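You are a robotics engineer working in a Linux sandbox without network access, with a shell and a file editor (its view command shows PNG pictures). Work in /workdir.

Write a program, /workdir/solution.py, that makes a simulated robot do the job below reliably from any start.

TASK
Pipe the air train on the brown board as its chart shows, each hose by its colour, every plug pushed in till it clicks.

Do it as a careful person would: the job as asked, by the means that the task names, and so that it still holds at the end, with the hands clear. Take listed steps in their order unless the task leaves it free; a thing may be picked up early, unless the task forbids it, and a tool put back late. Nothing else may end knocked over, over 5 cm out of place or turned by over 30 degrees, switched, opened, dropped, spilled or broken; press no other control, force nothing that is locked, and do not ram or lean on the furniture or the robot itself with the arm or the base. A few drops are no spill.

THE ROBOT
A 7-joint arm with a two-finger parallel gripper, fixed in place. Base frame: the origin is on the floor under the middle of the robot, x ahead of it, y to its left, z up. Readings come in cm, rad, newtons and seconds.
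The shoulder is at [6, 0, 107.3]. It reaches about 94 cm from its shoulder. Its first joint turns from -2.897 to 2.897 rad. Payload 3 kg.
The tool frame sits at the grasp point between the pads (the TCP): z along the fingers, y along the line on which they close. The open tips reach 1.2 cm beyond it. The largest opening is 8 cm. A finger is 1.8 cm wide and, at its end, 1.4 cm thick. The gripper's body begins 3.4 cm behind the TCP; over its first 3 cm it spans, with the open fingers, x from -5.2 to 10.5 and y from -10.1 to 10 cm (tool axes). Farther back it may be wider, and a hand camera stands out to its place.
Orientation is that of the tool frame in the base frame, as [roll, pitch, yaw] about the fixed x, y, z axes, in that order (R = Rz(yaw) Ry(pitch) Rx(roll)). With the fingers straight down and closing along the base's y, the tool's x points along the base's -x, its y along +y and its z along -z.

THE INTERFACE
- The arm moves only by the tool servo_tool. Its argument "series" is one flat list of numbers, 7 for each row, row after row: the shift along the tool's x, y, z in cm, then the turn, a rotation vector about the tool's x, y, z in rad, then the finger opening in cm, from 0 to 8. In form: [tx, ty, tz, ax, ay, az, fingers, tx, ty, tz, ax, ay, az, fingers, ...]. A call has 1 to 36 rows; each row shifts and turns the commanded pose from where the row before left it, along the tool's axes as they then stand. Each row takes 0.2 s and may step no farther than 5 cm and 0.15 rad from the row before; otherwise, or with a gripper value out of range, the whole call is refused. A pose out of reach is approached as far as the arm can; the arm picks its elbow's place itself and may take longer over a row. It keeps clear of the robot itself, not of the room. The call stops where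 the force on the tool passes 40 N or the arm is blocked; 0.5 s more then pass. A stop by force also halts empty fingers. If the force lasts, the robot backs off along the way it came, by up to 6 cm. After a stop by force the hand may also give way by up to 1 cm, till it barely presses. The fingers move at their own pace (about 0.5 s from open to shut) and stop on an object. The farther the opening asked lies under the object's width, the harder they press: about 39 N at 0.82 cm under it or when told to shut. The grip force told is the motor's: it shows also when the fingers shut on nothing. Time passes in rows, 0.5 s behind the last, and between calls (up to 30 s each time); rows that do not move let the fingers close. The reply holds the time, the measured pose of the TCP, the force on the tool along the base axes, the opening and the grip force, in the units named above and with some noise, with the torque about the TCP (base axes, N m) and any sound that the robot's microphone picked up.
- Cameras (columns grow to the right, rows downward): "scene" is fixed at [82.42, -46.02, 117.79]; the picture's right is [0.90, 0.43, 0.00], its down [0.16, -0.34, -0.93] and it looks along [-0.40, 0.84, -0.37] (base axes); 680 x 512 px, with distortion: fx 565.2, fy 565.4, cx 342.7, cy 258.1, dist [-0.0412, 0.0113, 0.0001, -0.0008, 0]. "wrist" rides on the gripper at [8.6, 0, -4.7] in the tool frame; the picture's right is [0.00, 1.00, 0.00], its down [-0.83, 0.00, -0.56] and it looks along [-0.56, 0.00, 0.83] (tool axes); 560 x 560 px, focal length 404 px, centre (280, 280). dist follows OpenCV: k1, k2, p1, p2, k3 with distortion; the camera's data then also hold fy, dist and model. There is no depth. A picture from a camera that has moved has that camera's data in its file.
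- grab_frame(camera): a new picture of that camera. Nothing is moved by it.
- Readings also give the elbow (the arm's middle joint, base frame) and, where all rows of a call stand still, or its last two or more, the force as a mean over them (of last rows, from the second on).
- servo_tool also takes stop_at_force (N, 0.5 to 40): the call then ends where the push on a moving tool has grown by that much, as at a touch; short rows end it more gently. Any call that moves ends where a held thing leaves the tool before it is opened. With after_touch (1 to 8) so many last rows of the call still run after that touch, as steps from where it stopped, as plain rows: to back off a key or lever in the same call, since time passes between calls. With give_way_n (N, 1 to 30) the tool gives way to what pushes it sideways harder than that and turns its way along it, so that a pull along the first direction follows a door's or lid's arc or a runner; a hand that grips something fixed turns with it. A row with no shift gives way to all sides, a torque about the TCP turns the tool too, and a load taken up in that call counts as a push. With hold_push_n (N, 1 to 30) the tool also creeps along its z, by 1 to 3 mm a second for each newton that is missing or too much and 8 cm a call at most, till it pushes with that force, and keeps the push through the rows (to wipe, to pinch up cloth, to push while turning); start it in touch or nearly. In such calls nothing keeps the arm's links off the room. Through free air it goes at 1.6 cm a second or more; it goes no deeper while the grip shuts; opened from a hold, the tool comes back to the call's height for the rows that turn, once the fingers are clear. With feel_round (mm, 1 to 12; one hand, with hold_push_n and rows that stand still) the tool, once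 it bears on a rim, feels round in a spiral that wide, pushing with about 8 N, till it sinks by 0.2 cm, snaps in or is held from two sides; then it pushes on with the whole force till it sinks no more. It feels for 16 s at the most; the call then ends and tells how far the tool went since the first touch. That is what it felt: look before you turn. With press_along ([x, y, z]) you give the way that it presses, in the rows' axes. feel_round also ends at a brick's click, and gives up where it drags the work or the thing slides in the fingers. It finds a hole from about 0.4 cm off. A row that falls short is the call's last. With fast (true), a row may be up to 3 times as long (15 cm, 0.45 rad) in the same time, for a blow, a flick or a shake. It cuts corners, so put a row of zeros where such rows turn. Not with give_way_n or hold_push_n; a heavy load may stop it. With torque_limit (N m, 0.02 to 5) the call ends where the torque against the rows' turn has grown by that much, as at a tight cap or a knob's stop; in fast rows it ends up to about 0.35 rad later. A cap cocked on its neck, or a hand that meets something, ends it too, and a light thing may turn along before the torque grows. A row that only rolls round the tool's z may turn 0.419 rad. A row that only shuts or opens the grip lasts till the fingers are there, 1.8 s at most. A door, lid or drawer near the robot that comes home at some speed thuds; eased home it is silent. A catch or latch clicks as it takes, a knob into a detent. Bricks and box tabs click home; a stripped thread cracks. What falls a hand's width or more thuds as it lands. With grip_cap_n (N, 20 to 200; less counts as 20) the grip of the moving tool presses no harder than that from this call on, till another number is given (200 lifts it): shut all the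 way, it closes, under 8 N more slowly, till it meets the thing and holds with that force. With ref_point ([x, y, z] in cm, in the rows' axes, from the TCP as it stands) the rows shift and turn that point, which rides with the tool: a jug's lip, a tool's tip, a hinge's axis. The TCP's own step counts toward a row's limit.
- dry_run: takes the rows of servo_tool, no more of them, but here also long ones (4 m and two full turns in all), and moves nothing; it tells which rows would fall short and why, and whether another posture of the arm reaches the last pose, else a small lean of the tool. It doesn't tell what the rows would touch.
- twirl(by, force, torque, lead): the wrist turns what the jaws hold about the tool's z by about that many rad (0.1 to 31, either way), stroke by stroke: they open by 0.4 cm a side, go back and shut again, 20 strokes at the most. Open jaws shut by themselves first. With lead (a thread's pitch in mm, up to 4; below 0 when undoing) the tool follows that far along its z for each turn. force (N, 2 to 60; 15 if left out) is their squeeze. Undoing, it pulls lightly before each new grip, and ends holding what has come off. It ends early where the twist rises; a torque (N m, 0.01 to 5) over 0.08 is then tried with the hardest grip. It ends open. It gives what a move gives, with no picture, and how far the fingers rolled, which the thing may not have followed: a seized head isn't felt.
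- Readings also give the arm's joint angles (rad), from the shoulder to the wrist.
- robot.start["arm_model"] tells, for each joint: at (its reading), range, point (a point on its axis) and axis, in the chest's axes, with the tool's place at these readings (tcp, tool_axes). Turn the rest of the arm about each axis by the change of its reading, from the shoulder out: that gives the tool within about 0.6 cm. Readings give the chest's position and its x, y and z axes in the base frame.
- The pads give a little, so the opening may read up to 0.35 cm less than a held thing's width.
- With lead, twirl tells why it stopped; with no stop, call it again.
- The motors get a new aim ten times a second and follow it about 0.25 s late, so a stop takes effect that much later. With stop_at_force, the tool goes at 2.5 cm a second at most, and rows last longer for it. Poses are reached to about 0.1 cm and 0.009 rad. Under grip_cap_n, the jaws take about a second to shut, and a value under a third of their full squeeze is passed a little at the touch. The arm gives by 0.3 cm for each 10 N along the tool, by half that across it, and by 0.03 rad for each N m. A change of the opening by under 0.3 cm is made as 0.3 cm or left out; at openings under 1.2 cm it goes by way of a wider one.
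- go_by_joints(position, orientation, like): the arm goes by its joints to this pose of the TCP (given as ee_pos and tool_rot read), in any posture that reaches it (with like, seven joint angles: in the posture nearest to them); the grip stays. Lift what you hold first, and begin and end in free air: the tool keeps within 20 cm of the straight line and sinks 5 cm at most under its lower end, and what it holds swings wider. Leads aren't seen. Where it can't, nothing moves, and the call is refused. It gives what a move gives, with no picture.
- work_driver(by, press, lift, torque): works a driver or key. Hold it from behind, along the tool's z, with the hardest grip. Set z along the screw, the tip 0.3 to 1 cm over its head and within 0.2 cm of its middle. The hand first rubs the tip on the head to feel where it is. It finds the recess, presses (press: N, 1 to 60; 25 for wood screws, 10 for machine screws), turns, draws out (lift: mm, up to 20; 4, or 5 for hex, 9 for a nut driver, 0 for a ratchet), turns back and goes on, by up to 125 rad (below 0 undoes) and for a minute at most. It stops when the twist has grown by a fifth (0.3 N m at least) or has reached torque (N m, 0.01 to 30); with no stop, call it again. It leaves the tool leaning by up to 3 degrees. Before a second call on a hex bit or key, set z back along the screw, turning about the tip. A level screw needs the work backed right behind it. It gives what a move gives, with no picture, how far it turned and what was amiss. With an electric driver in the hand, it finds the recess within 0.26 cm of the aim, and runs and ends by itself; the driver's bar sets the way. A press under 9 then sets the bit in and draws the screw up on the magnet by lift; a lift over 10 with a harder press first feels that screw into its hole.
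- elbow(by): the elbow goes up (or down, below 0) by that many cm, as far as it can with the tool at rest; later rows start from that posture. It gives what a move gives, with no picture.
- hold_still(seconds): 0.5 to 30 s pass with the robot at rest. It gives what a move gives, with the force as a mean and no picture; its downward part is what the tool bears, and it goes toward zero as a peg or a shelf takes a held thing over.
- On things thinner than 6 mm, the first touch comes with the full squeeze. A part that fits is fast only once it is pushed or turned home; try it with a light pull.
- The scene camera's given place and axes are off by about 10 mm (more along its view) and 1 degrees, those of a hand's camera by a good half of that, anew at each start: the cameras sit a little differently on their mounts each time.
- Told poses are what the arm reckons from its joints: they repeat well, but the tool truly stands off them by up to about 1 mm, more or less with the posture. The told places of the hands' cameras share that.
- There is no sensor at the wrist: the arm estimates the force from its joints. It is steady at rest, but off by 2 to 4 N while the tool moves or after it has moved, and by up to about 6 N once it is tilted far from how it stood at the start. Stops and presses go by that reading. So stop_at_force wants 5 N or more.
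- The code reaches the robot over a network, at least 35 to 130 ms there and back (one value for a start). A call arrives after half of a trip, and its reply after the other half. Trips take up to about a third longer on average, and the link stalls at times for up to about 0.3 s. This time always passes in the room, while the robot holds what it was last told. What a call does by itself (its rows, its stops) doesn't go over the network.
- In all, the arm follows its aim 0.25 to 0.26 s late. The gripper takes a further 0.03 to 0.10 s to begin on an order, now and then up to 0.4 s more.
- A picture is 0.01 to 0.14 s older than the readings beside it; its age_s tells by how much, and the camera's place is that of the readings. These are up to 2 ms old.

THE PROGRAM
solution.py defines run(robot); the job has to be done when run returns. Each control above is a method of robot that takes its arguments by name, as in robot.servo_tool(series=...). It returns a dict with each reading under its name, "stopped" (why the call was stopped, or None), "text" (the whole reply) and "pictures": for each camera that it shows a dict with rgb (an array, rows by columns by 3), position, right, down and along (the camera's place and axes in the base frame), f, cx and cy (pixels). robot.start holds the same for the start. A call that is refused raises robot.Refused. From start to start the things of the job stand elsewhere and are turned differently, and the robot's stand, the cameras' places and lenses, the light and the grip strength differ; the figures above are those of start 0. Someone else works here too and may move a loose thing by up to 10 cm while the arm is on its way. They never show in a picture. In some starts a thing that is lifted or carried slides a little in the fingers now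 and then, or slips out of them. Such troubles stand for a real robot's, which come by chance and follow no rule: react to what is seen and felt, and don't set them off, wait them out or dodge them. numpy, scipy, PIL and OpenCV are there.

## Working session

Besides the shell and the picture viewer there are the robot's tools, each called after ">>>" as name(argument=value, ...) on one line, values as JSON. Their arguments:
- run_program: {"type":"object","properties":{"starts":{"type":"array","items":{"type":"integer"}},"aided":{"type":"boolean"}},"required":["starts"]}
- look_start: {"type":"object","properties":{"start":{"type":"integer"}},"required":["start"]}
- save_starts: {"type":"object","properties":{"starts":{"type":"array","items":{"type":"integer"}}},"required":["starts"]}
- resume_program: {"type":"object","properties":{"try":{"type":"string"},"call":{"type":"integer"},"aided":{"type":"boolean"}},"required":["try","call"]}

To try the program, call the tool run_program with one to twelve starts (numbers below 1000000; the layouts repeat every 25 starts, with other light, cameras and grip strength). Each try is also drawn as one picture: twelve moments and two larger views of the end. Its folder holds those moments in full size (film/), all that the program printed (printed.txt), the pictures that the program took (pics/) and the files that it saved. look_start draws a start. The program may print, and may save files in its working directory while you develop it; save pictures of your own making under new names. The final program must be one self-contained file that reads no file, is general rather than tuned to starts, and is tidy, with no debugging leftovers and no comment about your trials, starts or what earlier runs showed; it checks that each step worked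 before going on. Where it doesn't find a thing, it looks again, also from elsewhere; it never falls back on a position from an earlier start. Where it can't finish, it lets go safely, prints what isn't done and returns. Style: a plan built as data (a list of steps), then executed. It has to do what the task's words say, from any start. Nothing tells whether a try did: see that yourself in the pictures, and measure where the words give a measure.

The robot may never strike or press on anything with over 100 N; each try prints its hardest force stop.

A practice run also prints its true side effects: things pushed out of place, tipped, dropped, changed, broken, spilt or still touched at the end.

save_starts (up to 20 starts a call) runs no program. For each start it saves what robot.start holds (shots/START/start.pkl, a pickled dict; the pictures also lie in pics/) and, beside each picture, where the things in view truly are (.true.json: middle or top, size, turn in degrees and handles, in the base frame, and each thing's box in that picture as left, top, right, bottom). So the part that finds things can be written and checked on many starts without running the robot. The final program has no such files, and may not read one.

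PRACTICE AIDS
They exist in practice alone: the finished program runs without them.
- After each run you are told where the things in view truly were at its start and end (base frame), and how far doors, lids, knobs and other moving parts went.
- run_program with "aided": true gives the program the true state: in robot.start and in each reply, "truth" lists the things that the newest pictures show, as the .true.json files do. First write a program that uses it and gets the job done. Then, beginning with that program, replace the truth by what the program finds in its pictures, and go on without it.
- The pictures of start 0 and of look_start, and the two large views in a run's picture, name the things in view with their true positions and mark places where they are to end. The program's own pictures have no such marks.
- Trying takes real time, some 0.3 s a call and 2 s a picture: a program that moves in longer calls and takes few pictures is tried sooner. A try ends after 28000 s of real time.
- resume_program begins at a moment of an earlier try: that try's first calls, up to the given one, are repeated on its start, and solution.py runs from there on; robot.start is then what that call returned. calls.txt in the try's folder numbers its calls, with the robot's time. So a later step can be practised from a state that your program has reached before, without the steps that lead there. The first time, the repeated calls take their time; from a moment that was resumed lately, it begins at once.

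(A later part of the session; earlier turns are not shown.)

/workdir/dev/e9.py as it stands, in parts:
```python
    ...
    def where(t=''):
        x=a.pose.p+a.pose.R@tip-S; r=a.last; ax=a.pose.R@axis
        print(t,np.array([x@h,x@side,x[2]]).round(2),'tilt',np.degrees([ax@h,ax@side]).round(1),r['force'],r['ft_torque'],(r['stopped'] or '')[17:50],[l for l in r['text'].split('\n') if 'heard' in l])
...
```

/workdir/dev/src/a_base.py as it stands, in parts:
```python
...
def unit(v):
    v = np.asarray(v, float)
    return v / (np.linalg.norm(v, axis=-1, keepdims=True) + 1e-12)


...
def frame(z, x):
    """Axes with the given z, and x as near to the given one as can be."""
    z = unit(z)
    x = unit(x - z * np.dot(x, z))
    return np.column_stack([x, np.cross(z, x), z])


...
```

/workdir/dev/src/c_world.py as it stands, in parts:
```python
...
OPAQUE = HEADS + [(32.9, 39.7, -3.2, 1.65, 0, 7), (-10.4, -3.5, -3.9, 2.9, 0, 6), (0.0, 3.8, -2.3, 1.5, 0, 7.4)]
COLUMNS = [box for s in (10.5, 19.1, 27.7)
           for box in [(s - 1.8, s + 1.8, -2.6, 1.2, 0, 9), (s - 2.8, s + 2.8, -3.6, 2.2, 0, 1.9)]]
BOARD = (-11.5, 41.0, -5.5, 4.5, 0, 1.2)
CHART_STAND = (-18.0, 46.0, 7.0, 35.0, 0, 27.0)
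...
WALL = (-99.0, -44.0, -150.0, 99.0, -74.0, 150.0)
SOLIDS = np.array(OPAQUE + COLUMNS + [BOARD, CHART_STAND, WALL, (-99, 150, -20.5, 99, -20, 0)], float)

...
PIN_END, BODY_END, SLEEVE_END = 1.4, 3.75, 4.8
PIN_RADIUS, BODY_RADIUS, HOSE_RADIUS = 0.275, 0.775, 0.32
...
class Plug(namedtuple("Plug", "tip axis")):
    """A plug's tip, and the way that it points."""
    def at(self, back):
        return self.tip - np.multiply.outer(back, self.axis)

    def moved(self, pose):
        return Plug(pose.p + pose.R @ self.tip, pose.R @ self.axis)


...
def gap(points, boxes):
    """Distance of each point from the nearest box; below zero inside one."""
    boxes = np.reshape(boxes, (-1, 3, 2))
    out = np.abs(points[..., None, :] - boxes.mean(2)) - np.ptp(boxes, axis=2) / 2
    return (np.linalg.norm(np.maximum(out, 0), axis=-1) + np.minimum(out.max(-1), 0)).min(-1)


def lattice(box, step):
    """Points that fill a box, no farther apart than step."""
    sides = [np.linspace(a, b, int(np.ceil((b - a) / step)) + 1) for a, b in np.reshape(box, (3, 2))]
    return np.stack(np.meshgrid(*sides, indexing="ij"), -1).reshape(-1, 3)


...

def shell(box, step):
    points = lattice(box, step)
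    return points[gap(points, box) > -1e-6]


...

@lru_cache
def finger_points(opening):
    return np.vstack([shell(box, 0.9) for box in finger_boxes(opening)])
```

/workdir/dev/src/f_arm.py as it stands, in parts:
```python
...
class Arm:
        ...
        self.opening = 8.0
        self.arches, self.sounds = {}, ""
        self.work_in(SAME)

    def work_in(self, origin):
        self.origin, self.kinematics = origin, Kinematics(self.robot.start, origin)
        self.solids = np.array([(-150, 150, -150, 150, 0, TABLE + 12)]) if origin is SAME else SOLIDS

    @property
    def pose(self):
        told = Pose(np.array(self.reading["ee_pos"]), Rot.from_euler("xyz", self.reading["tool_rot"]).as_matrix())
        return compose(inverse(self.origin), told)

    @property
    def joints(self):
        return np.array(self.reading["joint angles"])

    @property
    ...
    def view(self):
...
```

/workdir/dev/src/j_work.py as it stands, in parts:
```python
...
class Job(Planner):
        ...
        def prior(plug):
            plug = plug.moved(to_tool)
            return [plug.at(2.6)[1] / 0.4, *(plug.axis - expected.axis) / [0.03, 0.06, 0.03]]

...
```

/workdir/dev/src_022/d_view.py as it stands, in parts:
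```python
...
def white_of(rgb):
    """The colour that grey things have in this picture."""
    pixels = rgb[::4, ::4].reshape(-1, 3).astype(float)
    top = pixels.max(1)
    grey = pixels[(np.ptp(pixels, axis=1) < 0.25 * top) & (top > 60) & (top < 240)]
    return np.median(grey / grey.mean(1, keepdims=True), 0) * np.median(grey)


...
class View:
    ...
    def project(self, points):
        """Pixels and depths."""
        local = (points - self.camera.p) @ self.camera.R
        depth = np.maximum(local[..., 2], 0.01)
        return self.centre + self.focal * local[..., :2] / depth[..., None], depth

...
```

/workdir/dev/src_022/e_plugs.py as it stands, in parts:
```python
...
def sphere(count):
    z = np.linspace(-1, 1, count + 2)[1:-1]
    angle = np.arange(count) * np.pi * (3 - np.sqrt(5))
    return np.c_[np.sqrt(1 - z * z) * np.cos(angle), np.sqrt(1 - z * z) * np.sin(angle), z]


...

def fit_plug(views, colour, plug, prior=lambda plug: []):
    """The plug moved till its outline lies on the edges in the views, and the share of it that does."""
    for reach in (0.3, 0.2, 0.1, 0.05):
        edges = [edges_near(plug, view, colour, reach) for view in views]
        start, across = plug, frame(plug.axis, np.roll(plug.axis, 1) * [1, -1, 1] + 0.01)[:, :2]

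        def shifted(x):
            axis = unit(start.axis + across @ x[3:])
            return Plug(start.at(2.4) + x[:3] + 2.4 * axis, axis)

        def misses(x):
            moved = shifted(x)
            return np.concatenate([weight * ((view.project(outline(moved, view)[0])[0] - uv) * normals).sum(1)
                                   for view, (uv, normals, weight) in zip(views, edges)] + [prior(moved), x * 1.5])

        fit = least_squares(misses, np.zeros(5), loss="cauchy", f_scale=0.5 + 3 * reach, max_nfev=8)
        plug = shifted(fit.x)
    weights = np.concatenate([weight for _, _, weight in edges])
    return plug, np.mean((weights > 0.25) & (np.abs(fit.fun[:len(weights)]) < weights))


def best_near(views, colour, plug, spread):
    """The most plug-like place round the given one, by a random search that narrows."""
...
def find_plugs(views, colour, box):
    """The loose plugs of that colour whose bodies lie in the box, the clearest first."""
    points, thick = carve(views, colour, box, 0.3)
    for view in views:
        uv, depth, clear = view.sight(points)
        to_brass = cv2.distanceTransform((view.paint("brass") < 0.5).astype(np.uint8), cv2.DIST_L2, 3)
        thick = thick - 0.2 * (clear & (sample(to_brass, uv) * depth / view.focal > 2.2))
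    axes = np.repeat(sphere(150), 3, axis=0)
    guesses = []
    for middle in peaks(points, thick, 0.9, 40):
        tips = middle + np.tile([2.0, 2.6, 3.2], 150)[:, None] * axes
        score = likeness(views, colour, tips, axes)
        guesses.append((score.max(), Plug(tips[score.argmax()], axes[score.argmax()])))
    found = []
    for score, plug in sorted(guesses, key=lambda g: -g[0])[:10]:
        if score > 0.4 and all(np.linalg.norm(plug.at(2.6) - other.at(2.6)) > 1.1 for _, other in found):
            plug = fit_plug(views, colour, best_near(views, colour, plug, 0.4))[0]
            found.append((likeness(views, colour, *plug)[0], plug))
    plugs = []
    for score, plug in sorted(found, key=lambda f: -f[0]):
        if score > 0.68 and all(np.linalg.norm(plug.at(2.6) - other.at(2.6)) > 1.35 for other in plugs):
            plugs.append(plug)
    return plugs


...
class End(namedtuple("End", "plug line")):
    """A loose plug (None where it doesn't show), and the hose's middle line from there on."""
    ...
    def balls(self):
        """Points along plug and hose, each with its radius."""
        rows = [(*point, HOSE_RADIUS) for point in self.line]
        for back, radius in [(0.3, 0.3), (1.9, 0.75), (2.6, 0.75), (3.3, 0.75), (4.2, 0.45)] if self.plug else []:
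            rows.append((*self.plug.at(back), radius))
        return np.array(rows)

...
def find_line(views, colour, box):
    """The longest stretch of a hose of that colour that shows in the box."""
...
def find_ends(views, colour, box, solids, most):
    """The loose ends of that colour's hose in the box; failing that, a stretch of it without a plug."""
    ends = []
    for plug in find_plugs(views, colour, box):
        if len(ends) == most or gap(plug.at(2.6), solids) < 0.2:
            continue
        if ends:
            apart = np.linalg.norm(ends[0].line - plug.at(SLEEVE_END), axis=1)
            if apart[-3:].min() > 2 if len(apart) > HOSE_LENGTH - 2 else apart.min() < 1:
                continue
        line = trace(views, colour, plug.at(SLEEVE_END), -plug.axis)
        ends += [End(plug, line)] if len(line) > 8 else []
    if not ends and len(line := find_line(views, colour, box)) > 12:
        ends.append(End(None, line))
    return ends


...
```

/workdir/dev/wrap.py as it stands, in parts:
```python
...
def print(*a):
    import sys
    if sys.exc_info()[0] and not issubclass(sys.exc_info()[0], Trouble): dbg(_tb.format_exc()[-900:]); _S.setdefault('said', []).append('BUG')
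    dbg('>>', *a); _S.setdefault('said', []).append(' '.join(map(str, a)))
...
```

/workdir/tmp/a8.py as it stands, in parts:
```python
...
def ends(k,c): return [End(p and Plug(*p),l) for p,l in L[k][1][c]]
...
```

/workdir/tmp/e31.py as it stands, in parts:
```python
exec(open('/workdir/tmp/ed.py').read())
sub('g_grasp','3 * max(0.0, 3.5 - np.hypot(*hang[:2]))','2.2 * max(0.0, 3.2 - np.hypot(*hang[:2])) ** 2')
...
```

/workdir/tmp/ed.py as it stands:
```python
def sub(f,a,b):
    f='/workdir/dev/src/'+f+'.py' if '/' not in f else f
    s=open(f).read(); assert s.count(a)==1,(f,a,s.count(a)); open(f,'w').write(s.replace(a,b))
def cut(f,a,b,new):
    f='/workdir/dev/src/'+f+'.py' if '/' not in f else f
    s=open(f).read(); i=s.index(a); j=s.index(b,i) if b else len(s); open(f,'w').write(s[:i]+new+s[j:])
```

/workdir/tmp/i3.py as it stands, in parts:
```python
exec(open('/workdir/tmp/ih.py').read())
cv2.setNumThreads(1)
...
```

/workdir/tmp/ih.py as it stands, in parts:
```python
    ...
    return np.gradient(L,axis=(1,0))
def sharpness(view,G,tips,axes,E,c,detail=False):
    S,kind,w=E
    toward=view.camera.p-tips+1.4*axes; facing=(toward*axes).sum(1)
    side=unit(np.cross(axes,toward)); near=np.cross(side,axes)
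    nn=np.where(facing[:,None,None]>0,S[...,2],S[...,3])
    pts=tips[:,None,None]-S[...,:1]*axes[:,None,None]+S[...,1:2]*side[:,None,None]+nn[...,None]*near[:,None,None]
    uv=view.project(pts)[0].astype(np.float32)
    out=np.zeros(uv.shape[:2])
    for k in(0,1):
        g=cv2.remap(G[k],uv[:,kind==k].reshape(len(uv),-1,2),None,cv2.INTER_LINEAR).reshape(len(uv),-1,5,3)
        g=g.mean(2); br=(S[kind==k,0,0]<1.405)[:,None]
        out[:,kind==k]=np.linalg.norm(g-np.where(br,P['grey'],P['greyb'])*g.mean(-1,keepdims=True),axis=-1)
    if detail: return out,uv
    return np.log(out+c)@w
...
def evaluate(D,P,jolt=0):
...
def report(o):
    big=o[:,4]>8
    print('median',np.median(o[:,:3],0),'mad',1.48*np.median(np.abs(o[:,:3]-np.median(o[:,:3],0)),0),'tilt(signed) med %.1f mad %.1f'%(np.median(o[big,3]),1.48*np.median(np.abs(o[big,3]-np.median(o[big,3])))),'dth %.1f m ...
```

```bash
cd /workdir; cp -r dev/src dev/src_024; cat > tmp/e1.py <<'E'
exec(open('/workdir/tmp/ed.py').read())
# ---- world
sub('c_world','''COLUMNS = [box for s in (10.5, 19.1, 27.7)
           for box in [(s - 1.8, s + 1.8, -2.6, 1.2, 0, 9), (s - 2.8, s + 2.8, -3.6, 2.2, 0, 1.9)]]''',
'''COLUMNS = [(s - r * wide, s + r * wide, -0.7 - r * deep, -0.7 + r * deep, 0, top) for s in (10.5, 19.1, 27.7)
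           for r, top in [(1.85, 9), (2.85, 1.9)] for wide, deep in [(1, 0.4), (0.75, 0.75), (0.4, 1)]]''')
sub('c_world','SOLIDS = np.array(OPAQUE + COLUMNS + [BOARD, CHART_STAND, WALL, (-99, 150, -20.5, 99, -20, 0)], float)',
'''# The table comes first.
SOLIDS = np.array([(-99, 150, -20.5, 99, -20, 0), BOARD, CHART_STAND, WALL, *OPAQUE, *COLUMNS], float)''')
cut('c_world','def shell(box, step):',None,'''@lru_cache
def wires(boxes, step):
    """Points along the edges of the boxes."""
    points = [(lattice(box, step), np.reshape(box, (3, 2))) for box in boxes]
    return np.vstack([x[np.isclose(x[..., None], ends).any(2).sum(1) > 1] for x, ends in points])


def placed(points, p, R):
    """Points given in the tool's axes, for one pose or for many."""
    return np.asarray(p)[..., None, :] + points @ np.swapaxes(R, -1, -2)


def clearance(boxes, step, p, R, solids):
    """How far boxes of the hand keep from the solids, with the tool at one place or several; 2 cm at the most."""
    points, sides = placed(wires(boxes, step), p, R).reshape(-1, 3), np.reshape(solids, (-1, 3, 2))
    sides = sides[((sides[..., 0] < points.max(0) + 2) & (sides[..., 1] > points.min(0) - 2)).all(1)]
    if not len(sides):
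        return 2.0
    corners = sides[:, range(3), list(product((0, 1), repeat=3))].reshape(-1, 1, 3)
    return min(2.0, gap(points, sides).min(), gap((corners - p) @ R, boxes).min())


def finger_boxes(opening):
    """The two fingers in the tool's axes."""
    return tuple((-0.9, 0.9, *sorted([side * opening / 2, side * (opening / 2 + thick)]), z0, z1)
                 for side in (-1, 1) for thick, z0, z1 in [(1.4, -0.6, 1.2), (2.0, -1.5, -0.6), (2.55, -3.4, -1.5)])


# The gripper's body, the camera on its stalk, and the wrist.
PALM_BOXES = ((-2.0, 2.0, -10.1, 10.1, -7.0, -3.4), (-3.1, 3.1, -10.1, 10.1, -10.0, -7.0),
              (-5.2, -2.7, -1.6, 1.6, -8.3, -4.6), (3.0, 7.2, -1.0, 1.0, -9.5, -7.5),
              (7.2, 9.8, -1.5, 1.5, -7.8, -4.9), (9.8, 10.5, -1.5, 1.5, -7.5, -6.0))
WRIST_BOX = (-5.0, 5.0, -5.0, 5.0, -25.0, -10.0)
''')
sub('c_world','''    boxes = np.reshape(boxes, (-1, 3, 2))
    out = np.abs(points[..., None, :] - boxes.mean(2)) - np.ptp(boxes, axis=2) / 2
    return (np.linalg.norm(np.maximum(out, 0), axis=-1) + np.minimum(out.max(-1), 0)).min(-1)''',
'''    sides = np.reshape(boxes, (-1, 3, 2)).transpose(1, 2, 0)
    out = [np.maximum(low - x[..., None], x[..., None] - high)
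           for x, (low, high) in zip(np.moveaxis(points, -1, 0), sides)]
    return (np.sqrt(sum(np.maximum(x, 0) ** 2 for x in out)) + np.minimum(np.max(out, 0), 0)).min(-1)''')
# ---- plugs
sub('e_plugs','def fit_plug(views, colour, plug, prior=lambda plug: []):','def fit_plug(views, colour, plug):')
sub('e_plugs','''"""The plug moved till its outline lies on the edges in the views, and the share of it that does."""''','''"""The plug moved till its outline lies on the edges in the views."""''')
sub('e_plugs',' + [prior(moved), x * 1.5])',' + [x * 1.5])')
sub('e_plugs','''        fit = least_squares(misses, np.zeros(5), loss="cauchy", f_scale=0.5 + 3 * reach, max_nfev=8)
        plug = shifted(fit.x)
    weights = np.concatenate([weight for _, _, weight in edges])
    return plug, np.mean((weights > 0.25) & (np.abs(fit.fun[:len(weights)]) < weights))
''','''        plug = shifted(least_squares(misses, np.zeros(5), loss="cauchy", f_scale=0.5 + 3 * reach, max_nfev=8).x)
    return plug


def rim(back, left, right, *radii):
    """Spots on a round edge: back from the tip, sideways, and toward the camera with the plug's face shown or not."""
    sides = np.linspace(left, right, 5)
    return np.column_stack([np.full(5, back), sides, *(np.sign(r) * np.sqrt(r * r - sides ** 2) for r in radii)])


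# The edges of a plug in the fingers, each with its weight: those across it, and those along it.
RIMS = [(1.5, rim(0.04, -0.13, 0.13, -0.2, 0.2)), (1.5, rim(PIN_END, -0.18, 0.18, PIN_RADIUS, 0.72)),
        (1.0, rim(3.72, -0.25, 0.25, 0.74, 0.74)),
        *((weight, rim(back, 0.35 * side, 0.6 * side, shown, abs(shown))) for side in (-1, 1)
          for weight, back, shown in [(1.0, 1.42, -0.72), (0.8, 1.43, 0.72), (0.7, 3.72, 0.74)])]
FLANKS = [(0.55, np.linspace([back, side * r, 0, 0], [back + 0.5, side * (r - taper), 0, 0], 5)) for side in (-1, 1)
          for back, r, taper in [(0.15, PIN_RADIUS, 0), (0.7, PIN_RADIUS, 0), (1.7, 0.745, 0), (4.1, 0.47, 0.06)]]


def sharpness(view, blur, tips, axes):
    """How sharply the picture shows the edges of an upright plug at each of these places, on a log scale."""
    image = cv2.GaussianBlur(view.rgb.astype(np.float32), (0, 0), blur) / white_of(view.rgb).astype(np.float32)
    toward = view.camera.p - tips + PIN_END * axes
    sideways, shown = unit(np.cross(axes, toward)), (toward * axes).sum(1) > 0
    spans, total = np.stack([-axes, sideways, np.cross(sideways, axes)], 1), 0.0
    for edges, slope in zip([RIMS, FLANKS], np.gradient(np.log(image + 0.06), axis=(0, 1))):
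        for weight, spots in edges:
            points = tips[:, None] + np.where(shown[:, None, None], spots[:, :3], spots[:, [0, 1, 3]]) @ spans
            step = cv2.remap(slope, view.project(points)[0].astype(np.float32), None, cv2.INTER_LINEAR).mean(1)
            total += weight * np.log1p(np.linalg.norm(step, axis=1) * blur / 0.024)
    return total


def fit_held(view, expected):
    """The plug between the fingers, which may have slid and turned there; and how sharply it shows."""
    ray, random = unit(expected.at(2.4) - view.camera.p), np.random.default_rng(0)
    across = frame(expected.axis, ray).T[:2]

    def changed(x):
        axes = unit(expected.axis + x[:, 3:] @ across)
        return expected.at(2.4) + x[:, :3] @ [ray, across[1], expected.axis] + 2.4 * axes, axes

    tries = random.normal(0, [0.35, 0.08, 0.6, 0.15, 0.04], (4000, 5)) * random.choice([0.4, 1, 1.5], (4000, 1))
    for scale in 0.7 ** np.arange(9):
        sharp = sharpness(view, max(0.8, 2 * scale), *changed(tries))
        score = sharp - 0.2 * np.log1p((tries / [0.15, 0.12, 0.2, 0.05, 0.03]) ** 2).sum(1)
        best = tries[np.argsort(-score)[:max(5, int(60 * scale))]]
        steps = scale * random.normal(0, [0.2, 0.05, 0.06, 0.07, 0.025], (1200, 5))
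        tries = np.vstack([best, random.choice(best, 1200) + steps])
    return Plug(*(x[0] for x in changed(best))), sharp.max()
''')
sub('e_plugs','plug = fit_plug(views, colour, best_near(views, colour, plug, 0.4))[0]','plug = fit_plug(views, colour, best_near(views, colour, plug, 0.4))')
sub('e_plugs','''    axes = np.repeat(sphere(150), 3, axis=0)
''','''    axes = np.repeat(sphere(150)[:120], 3, axis=0)
''')
sub('e_plugs','np.tile([2.0, 2.6, 3.2], 150)','np.tile([2.0, 2.6, 3.2], 120)')
sub('e_plugs','"""The loose plugs of that colour whose bodies lie in the box, the clearest first."""','"""The plugs of that colour that lie or hang in the box, the clearest first."""')
sub('e_plugs','if len(ends) == most or gap(plug.at(2.6), solids) < 0.2:','if len(ends) == most or gap(plug.at(2.6), solids) < 0.2 or plug.axis[2] > 0.7:')
sub('e_plugs','''    @property
    def hang(self):''','''    def without_stretch(self, balls, middle):
        """The balls that aren't on this plug or hose within 5 cm either way from that point of it."""
        spine = np.vstack([self.plug.at(np.arange(5.0)), self.line]) if self.plug else self.line
        k = np.linalg.norm(spine - middle, axis=1).argmin()
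        spine = spine[max(0, k - 5):k + 6]
        return balls[cKDTree(np.linspace(spine[:-1], spine[1:], 5).reshape(-1, 3)).query(balls[:, :3])[0] > 0.5]

    @property
    def hang(self):''')
sub('e_plugs','''    """The loose ends of that colour's hose in the box; failing that, a stretch of it without a plug."""''','''    """The loose ends of that colour's hose in the box."""''')
sub('e_plugs','''    if not ends and len(line := find_line(views, colour, box)) > 12:
        ends.append(End(None, line))
''','')
E
python tmp/e1.py; cat > tmp/i5.py <<'E'
exec(open('/workdir/tmp/ih.py').read().replace('def sharpness','def sharp0').replace('sharpness(view,G','sharp0(view,G'))
cv2.setNumThreads(1)
def fit(v,ex,P):
    p,s=fit_held(v,ex.moved(v.tool)); return p,s,(0,0)
j=int(sys.argv[1]); t=time.time(); o=evaluate(D,P,j); print((time.time()-t)/len(D)); up=o[:,4]<8; report(o[up]); report(o[~up])
z=o[:,4]==0; print('dth where tilt 0',np.median(o[z,7]),'tilt err upright rms',np.sqrt((o[up,3]**2).mean()),'old',np.sqrt((o[up,8]**2).mean()))
for d,r in zip(D,o):
    if abs(r[0])>0.3 or abs(r[3])>3.5 or abs(r[2])>0.35 or r[5]<13: print(d['name'],d['colour'],r)
print(np.percentile(o[up,5],[1,5,25,50,75,95]),np.percentile(o[~up,5],[1,5,25,50,75,95]),np.percentile(o[:,9],[1,5,25,50]))
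E
cat dev/ld.py; export OMP_NUM_THREADS=1; python - <<'E'
s=open('/workdir/dev/src/f_arm.py').read()
E
```

```text
import pickle,time,sys,glob
sys.path.insert(0,'/workdir/dev')
from mont import mont
for f in sorted(glob.glob('/workdir/dev/src/[a-z]_*.py')): exec(compile(open(f).read(),f,'exec'))
np.set_printoptions(precision=2,suppress=True,linewidth=170)
ID=Pose(np.zeros(3),np.eye(3))
def old_views(d,mount=np.zeros(6),origin=ID):
    out=[]; last=None
    st=pickle.load(open('/workdir/shots/%d/start.pkl'%(int(d.split('start')[1])%25),'rb'))
    nominal=compose(inverse(Pose(np.array(st['ee_pos']),Rot.from_euler('xyz',st['tool_rot']).as_matrix())),told_pose(st['pictures']['wrist']))
    for t,r in pickle.load(open(d+'/log.pkl','rb')):
        if 'ee_pos' in r: last=r
        if t.startswith('shot') and 'wrist' in r['pictures']:
            told=compose(inverse(origin),told_pose(r['pictures']['wrist']))
            v=View(r['pictures']['wrist'],compose(told,Pose(mount[:3],turn(mount[3:]))),compose(told,inverse(nominal)),last['opening']); v.tag=t; v.truth=r.get('truth'); out.append(v)
            v.read=compose(inverse(origin),Pose(np.array(last['ee_pos']),Rot.from_euler('xyz',last['tool_rot']).as_matrix())); v.age=r['pictures']['wrist'].get('age_s')
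    return out
```

```bash
cd /workdir && ls dev dev/src tmp | head -150 && wc -l dev/src/* && cat dev/src/a_base.py dev/src/b_kin.py dev/src/c_world.py
```

```text
dev:
base0.py
build.sh
c1.py
e1.py
e10.py
e2.py
e3.py
e4.py
e5.py
e6.py
e7.py
e8.py
e9.py
exp.sh
k1.py
kin0.py
ld.py
ld2.py
mont.py
resume.py
rp.py
show.sh
src
src_016
src_018
src_020
src_022
src_024
t1.py
t2.py
t3.py
t4.py
t5.py
t6.py
t7.py
t8.py
v1.py
v2.py
v3.py
v4.py
vis0.py
wrap.py
x1.py

dev/src:
a_base.py
b_kin.py
c_world.py
d_view.py
e_plugs.py
f_arm.py
g_grasp.py
h_job.py
i_choose.py
j_work.py

tmp:
a0.txt
a1.py
a1.txt
a10.py
a2.py
a3.py
a4.py
a5.py
a6.py
a7.py
a8.py
a9.py
b1.py
b2.py
b3.py
cal0.pkl
cals.pkl
cals2.pkl
ds.pkl
ds.py
e1.py
e30.py
e31.py
ed.py
h1.py
h2.py
h3.py
i1.py
i2.py
i3.py
i4.py
i5.py
ih.py
ins.pkl
layouts.pkl
m.png
m2.png
o0.npy
o1.npy
o1.txt
o2.txt
ov.py
q1.py
q2.py
q3.py
ref.pkl
sc0.png
sc1.png
sc2.png
sc3.png
t1.py
t10.py
t2.py
t3.py
t4.py
t5.py
t6.py
t7.py
t8.py
t9.py
trace.py
v1.py
v2.py
v3.py
w.png
why.py
x1.py
   75 dev/src/a_base.py
  113 dev/src/b_kin.py
  101 dev/src/c_world.py
  190 dev/src/d_view.py
  317 dev/src/e_plugs.py
  188 dev/src/f_arm.py
  116 dev/src/g_grasp.py
  176 dev/src/h_job.py
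  215 dev/src/i_choose.py
  261 dev/src/j_work.py
 1752 total
"""Pipes the air train on the brown board: five hoses, each plug pushed in till it clicks.

Lengths are in cm, angles in rad. The board's frame has its origin on the table under FLOW IN:
s runs along the row of sockets to the right, d away from the robot, z up.
"""
import heapq
from collections import namedtuple
from contextlib import suppress
from functools import cached_property, lru_cache
from itertools import combinations, islice, permutations, product

import cv2
import numpy as np
from scipy.linalg import solveh_banded
from scipy.ndimage import map_coordinates
from scipy.optimize import least_squares
from scipy.sparse.csgraph import connected_components
from scipy.spatial import cKDTree
from scipy.spatial.transform import Rotation as Rot

UP = np.array([0.0, 0.0, 1.0])
TABLE = 74.0
CAMERA_AT = np.array([8.6, 0.0, -4.7])
CAMERA_TILT = np.radians(34.2)

Pose = namedtuple("Pose", "p R")


class Trouble(Exception):
    """A step did not work; its text says what was seen or felt."""


class NoWay(Trouble):
    """The arm can't get to a pose; it has come to no harm."""


def unit(v):
    v = np.asarray(v, float)
    return v / (np.linalg.norm(v, axis=-1, keepdims=True) + 1e-12)


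def turn(rotvec):
    return Rot.from_rotvec(rotvec).as_matrix()


def frame(z, x):
    """Axes with the given z, and x as near to the given one as can be."""
    z = unit(z)
    x = unit(x - z * np.dot(x, z))
    return np.column_stack([x, np.cross(z, x), z])


def inverse(pose):
    return Pose(-pose.R.T @ pose.p, pose.R.T)


def compose(a, b):
    return Pose(a.p + a.R @ b.p, a.R @ b.R)


def raised(pose, height):
    return Pose(pose.p + height * UP, pose.R)


def between(a, b, shift, angle):
    """Poses from behind a up to b, in even steps no longer than shift and angle."""
    w = Rot.from_matrix(a.R.T @ b.R).as_rotvec()
    n = max(1, int(np.ceil(max(np.linalg.norm(b.p - a.p) / shift, np.linalg.norm(w) / angle))))
    return [Pose(a.p + (b.p - a.p) * k / n, a.R @ turn(w * k / n)) for k in range(1, n + 1)]


def look_pose(target, direction, distance, top):
    """Tool pose whose camera looks at target along direction, the picture's top toward top."""
    R = frame(direction, np.asarray(top, float)) @ turn([0, CAMERA_TILT, 0])
    return Pose(target - distance * unit(direction) - R @ CAMERA_AT, R)


# ---------------------------------------------------------------- the arm's kinematics

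class Kinematics:
    """Postures and joint paths from the arm model that the robot tells."""

    def __init__(self, start, origin):
        model = start["arm_model"]
        chest = compose(inverse(origin), Pose(np.array(start["chest position"]), np.array(start["chest axes"]).T))
        self.rest = np.array(model["at"])
        self.low, self.high = np.array(model["range"]).T
        # Farther than this, the elbow would come to the mast behind the robot, or the hand to the forearm.
        self.high[0], self.low[1], self.low[5] = 2.45, -0.75, -0.3
        self.points = np.array(model["point"]) @ chest.R.T + chest.p
        self.axes = unit(model["axis"]) @ chest.R.T
        self.tcp = chest.R @ np.array(model["tcp"]) + chest.p
        self.tool = Rot.from_matrix(chest.R @ np.array(model["tool_axes"]).T).as_matrix()
        self.skew = np.array([np.cross(np.eye(3), a) for a in self.axes])
        self.shoulder, self.chest = self.points[0], chest

    def forward(self, Q):
        """For each posture: the tool's place and axes, and each joint's point and axis."""
        d = (np.atleast_2d(Q) - self.rest)[..., None, None]
        E = np.eye(3) + np.sin(d) * self.skew + (1 - np.cos(d)) * (self.skew @ self.skew)
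        R, t = np.eye(3)[None], np.zeros(3)
        P, A = np.empty((2, len(E), 7, 3))
        for i in range(7):
            P[:, i], A[:, i] = R @ self.points[i] + t, R @ self.axes[i]
            R = R @ E[:, i]
            t = P[:, i] - R @ self.points[i]
        return R @ self.tcp + t, R @ self.tool, P, A

    def margin(self, Q):
        return np.minimum(Q - self.low, self.high - Q).min(-1)

    def may_reach(self, pose, spare=0.0):
        """A quick test of whether the wrist's middle can come within the stretched arm's length."""
        flange = pose.p - 20.7 * pose.R[:, 2] - self.shoulder
        along = flange @ pose.R[:, 2]
        return np.hypot(along, np.sqrt(flange @ flange - along ** 2) - 8.8) < 71.0 - spare

    def fold(self, P, A):
        """How far the forearm keeps from the upper arm, and how that changes with the joints."""
        forearm, upper_arm = P[:, 5] + 3.8 * A[:, 5] - 15.7 * A[:, 4], P[:, 1] + 2.6 * A[:, 1] + 18.5 * A[:, 2]
        slope = (np.cross(A, forearm[:, None] - P) * unit(forearm - upper_arm)[:, None]).sum(2)
        return np.linalg.norm(forearm - upper_arm, axis=1) - 18.5, slope * [0, 0, 1, 1, 1, 0, 0]

    def _miss(self, Q, p, R):
        """How far the tool is off the poses (cm, rad) and the arm folded too tightly; and the slopes of these."""
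        p1, R1, P, A = self.forward(Q)
        room, slope = self.fold(P, A)
        error = np.c_[p1 - p, Rot.from_matrix(R1 @ np.swapaxes(R, -1, -2)).as_rotvec(), np.minimum(room - 1, 0)]
        slopes = np.concatenate([np.cross(A, p1[:, None] - P), A, (slope * (room < 1)[:, None])[..., None]], 2)
        return error, slopes.transpose(0, 2, 1)

    def _strain(self, Q):
        """How far each joint stands in the zone near its stops, signed."""
        return np.maximum(Q - self.high + 0.45, 0) + np.minimum(Q - self.low - 0.45, 0)

    def postures(self, pose):
        """Different postures that reach the pose, the freest first."""
        bearing = np.arctan2(*((pose.p - self.shoulder) @ self.chest.R)[1::-1])
        seeds = [[bearing - side, 0.3 + 0.5 * side ** 2, side, 2.2, wrist, 0.9, roll]
                 for side in (0, 0.6, -0.6, 1.2, -1.2) for wrist in (0, -2, 2) for roll in (-2.6, -0.8, 1.2)]
        Q = np.clip(seeds, self.low + 0.1, self.high - 0.1)
        weight = np.array([1, 1, 1, 30, 30, 30, 1.0])
        for k in range(45):
            error, J = self._miss(Q, pose.p, pose.R)
            error, J, strain = error * weight, J * weight[:, None], self._strain(Q)
            ease = (4.0 if k < 38 else 0.0) * (strain != 0)
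            H = J.transpose(0, 2, 1) @ J + np.eye(7) * (ease + 1.0)[:, None]
            step = -np.linalg.solve(H, (np.einsum("nij,ni->nj", J, error) + ease * strain)[..., None])[..., 0]
            step /= np.maximum(1, np.abs(step).max(1, keepdims=True) / 0.4)
            Q = np.clip(Q + step, self.low + 0.06, self.high - 0.06)
        Q = Q[np.linalg.norm(self._miss(Q, pose.p, pose.R)[0] * weight, axis=1) < 0.1]
        found = []
        for q in Q[np.argsort((self._strain(Q) ** 2).sum(1))]:
            if all(np.abs(q - other).max() > 0.45 for other in found):
                found.append(q)
        return found

    def follow(self, poses, first, last, steady):
        """A smooth joint path between two postures that keeps to the poses as well as it can.

        Unless steady, the tool may turn freely on the way. Returns the path and its cost.
        """
        n = len(poses)
        p, R = np.array([x.p for x in poses]), np.array([x.R for x in poses])
        Q = first + (last - first) * np.linspace(1 / n, 1, n)[:, None]
        weight = np.tile(np.repeat([1.0, 10.0, 4.0] if steady else [0.7, 1.0, 4.0], [3, 3, 1]), (n, 1))
        weight[-1, :6] = np.repeat([20, 200], 3)
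        ease, smooth, tie = 6.0, 12.0, 100.0
        for _ in range(30):
            error, J = self._miss(Q, p, R)
            error, J, strain = error * weight, J * weight[..., None], self._strain(Q)
            steps = np.diff(np.vstack([first, Q]), axis=0)
            slope = np.einsum("nij,ni->nj", J, error) + ease * strain + smooth * steps
            slope[:-1] -= smooth * steps[1:]
            slope[-1] += tie * (Q[-1] - last)
            stuck = ((Q <= self.low + 0.06) & (slope > 0)) | ((Q >= self.high - 0.06) & (slope < 0))
            H = J.transpose(0, 2, 1) @ J + np.eye(7) * (ease * (strain != 0) + 2 * smooth + 1e6 * stuck)[:, None]
            H[-1] += np.eye(7) * (tie - smooth)
            band = np.zeros((8, 7 * n))
            for k in range(7):
                band[k].reshape(n, 7)[:, :7 - k] = np.diagonal(H, -k, 1, 2)
            band[7, :-7] = -smooth
            step = -solveh_banded(band[:7 * n], slope.ravel(), lower=True).reshape(n, 7)
            Q = np.clip(Q + step / max(1, np.abs(step).max() / 0.3), self.low + 0.06, self.high - 0.06)
        error = self._miss(Q, p, R)[0] * weight
        steps = np.diff(np.vstack([first, Q]), axis=0)
        strain = (self._strain(Q) ** 2).sum(1)
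        return Q, (error ** 2).sum() + ease * (strain.sum() + 24 * strain[-1]) + smooth * (steps ** 2).sum()


# ---------------------------------------------------------------- the workplace, in the board's frame

# Socket faces: place along the row, and height over the table.
SOCKETS = {name: np.array([s, 0.0, z]) for name, s, z in [
    ("FLOW IN", 0.0, 9.6), ("FLOW OUT", 3.8, 9.6), ("DRYER IN", 8.6, 11.1), ("DRYER OUT", 12.4, 11.1),
    ("TRAP IN", 17.2, 9.1), ("TRAP OUT", 21.0, 9.1), ("FOAM IN", 25.8, 11.1), ("FOAM OUT", 29.6, 11.1),
    ("METER IN", 36.3, 9.1)]}
PUMP_OUTLET = np.array([-9.0, -1.5, 6.5])

# Boxes as s, d and z ranges.
HEADS = [(s - 3.6, s + 3.6, -3.2, 1.65, z - 2.2, z)
         for s, z in [(1.9, 9.6), (10.5, 11.1), (19.1, 9.1), (27.7, 11.1), (36.3, 9.1)]]
OPAQUE = HEADS + [(32.9, 39.7, -3.2, 1.65, 0, 7), (-10.4, -3.5, -3.9, 2.9, 0, 6), (0.0, 3.8, -2.3, 1.5, 0, 7.4)]
COLUMNS = [(s - r * wide, s + r * wide, -0.7 - r * deep, -0.7 + r * deep, 0, top) for s in (10.5, 19.1, 27.7)
           for r, top in [(1.85, 9), (2.85, 1.9)] for wide, deep in [(1, 0.4), (0.75, 0.75), (0.4, 1)]]
BOARD = (-11.5, 41.0, -5.5, 4.5, 0, 1.2)
CHART_STAND = (-18.0, 46.0, 7.0, 35.0, 0, 27.0)
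TABLE_TOP = (-42.0, 76.0, -20.5, 30.0, -5.0, 0.0)
WALL = (-99.0, -44.0, -150.0, 99.0, -74.0, 150.0)
# The table comes first.
SOLIDS = np.array([(-99, 150, -20.5, 99, -20, 0), BOARD, CHART_STAND, WALL, *OPAQUE, *COLUMNS], float)

# A plug along its axis, from the tip: brass pin, eight-sided body, conical sleeve.
PIN_END, BODY_END, SLEEVE_END = 1.4, 3.75, 4.8
PIN_RADIUS, BODY_RADIUS, HOSE_RADIUS = 0.275, 0.775, 0.32
# A hose's length, and its bending stiffness over a plug's weight.
HOSE_LENGTH, HOSE_STIFFNESS = 37, 85.0
# With one plug upright, the hose stands as an arch, and its other plug hangs about this far aside and lower.
HANG_ASIDE, HANG_LOWER = 5.8, 6.5


class Plug(namedtuple("Plug", "tip axis")):
    """A plug's tip, and the way that it points."""

    def at(self, back):
        return self.tip - np.multiply.outer(back, self.axis)

    def moved(self, pose):
        return Plug(pose.p + pose.R @ self.tip, pose.R @ self.axis)


def heading(yaw):
    """The level direction that is turned left by yaw from straight away from the robot."""
    return np.array([-np.sin(yaw), np.cos(yaw), 0.0])


def gap(points, boxes):
    """Distance of each point from the nearest box; below zero inside one."""
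    sides = np.reshape(boxes, (-1, 3, 2)).transpose(1, 2, 0)
    out = [np.maximum(low - x[..., None], x[..., None] - high)
           for x, (low, high) in zip(np.moveaxis(points, -1, 0), sides)]
    return (np.sqrt(sum(np.maximum(x, 0) ** 2 for x in out)) + np.minimum(np.max(out, 0), 0)).min(-1)


def lattice(box, step):
    """Points that fill a box, no farther apart than step."""
    sides = [np.linspace(a, b, int(np.ceil((b - a) / step)) + 1) for a, b in np.reshape(box, (3, 2))]
    return np.stack(np.meshgrid(*sides, indexing="ij"), -1).reshape(-1, 3)


def arch(a, b):
    """Points along a hose that stands on two upright plugs."""
    rise, t = (HOSE_LENGTH - 0.6 * np.linalg.norm(b - a)) / 1.55 * UP, np.linspace(0, 1, 30)[:, None]
    return (1 - t) ** 3 * a + 3 * t * (1 - t) * ((1 - t) * a + t * b + rise) + t ** 3 * b


@lru_cache
def wires(boxes, step):
    """Points along the edges of the boxes."""
    points = [(lattice(box, step), np.reshape(box, (3, 2))) for box in boxes]
    return np.vstack([x[np.isclose(x[..., None], ends).any(2).sum(1) > 1] for x, ends in points])


def placed(points, p, R):
    """Points given in the tool's axes, for one pose or for many."""
    return np.asarray(p)[..., None, :] + points @ np.swapaxes(R, -1, -2)


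def clearance(boxes, step, p, R, solids):
    """How far boxes of the hand keep from the solids, with the tool at one place or several; 2 cm at the most."""
    points, sides = placed(wires(boxes, step), p, R).reshape(-1, 3), np.reshape(solids, (-1, 3, 2))
    sides = sides[((sides[..., 0] < points.max(0) + 2) & (sides[..., 1] > points.min(0) - 2)).all(1)]
    if not len(sides):
        return 2.0
    corners = sides[:, range(3), list(product((0, 1), repeat=3))].reshape(-1, 1, 3)
    return min(2.0, gap(points, sides).min(), gap((corners - p) @ R, boxes).min())


def finger_boxes(opening):
    """The two fingers in the tool's axes."""
    return tuple((-0.9, 0.9, *sorted([side * opening / 2, side * (opening / 2 + thick)]), z0, z1)
                 for side in (-1, 1) for thick, z0, z1 in [(1.4, -0.6, 1.2), (2.0, -1.5, -0.6), (2.55, -3.4, -1.5)])


# The gripper's body, the camera on its stalk, and the wrist.
PALM_BOXES = ((-2.0, 2.0, -10.1, 10.1, -7.0, -3.4), (-3.1, 3.1, -10.1, 10.1, -10.0, -7.0),
              (-5.2, -2.7, -1.6, 1.6, -8.3, -4.6), (3.0, 7.2, -1.0, 1.0, -9.5, -7.5),
              (7.2, 9.8, -1.5, 1.5, -7.8, -4.9), (9.8, 10.5, -1.5, 1.5, -7.5, -6.0))
WRIST_BOX = (-5.0, 5.0, -5.0, 5.0, -25.0, -10.0)
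```

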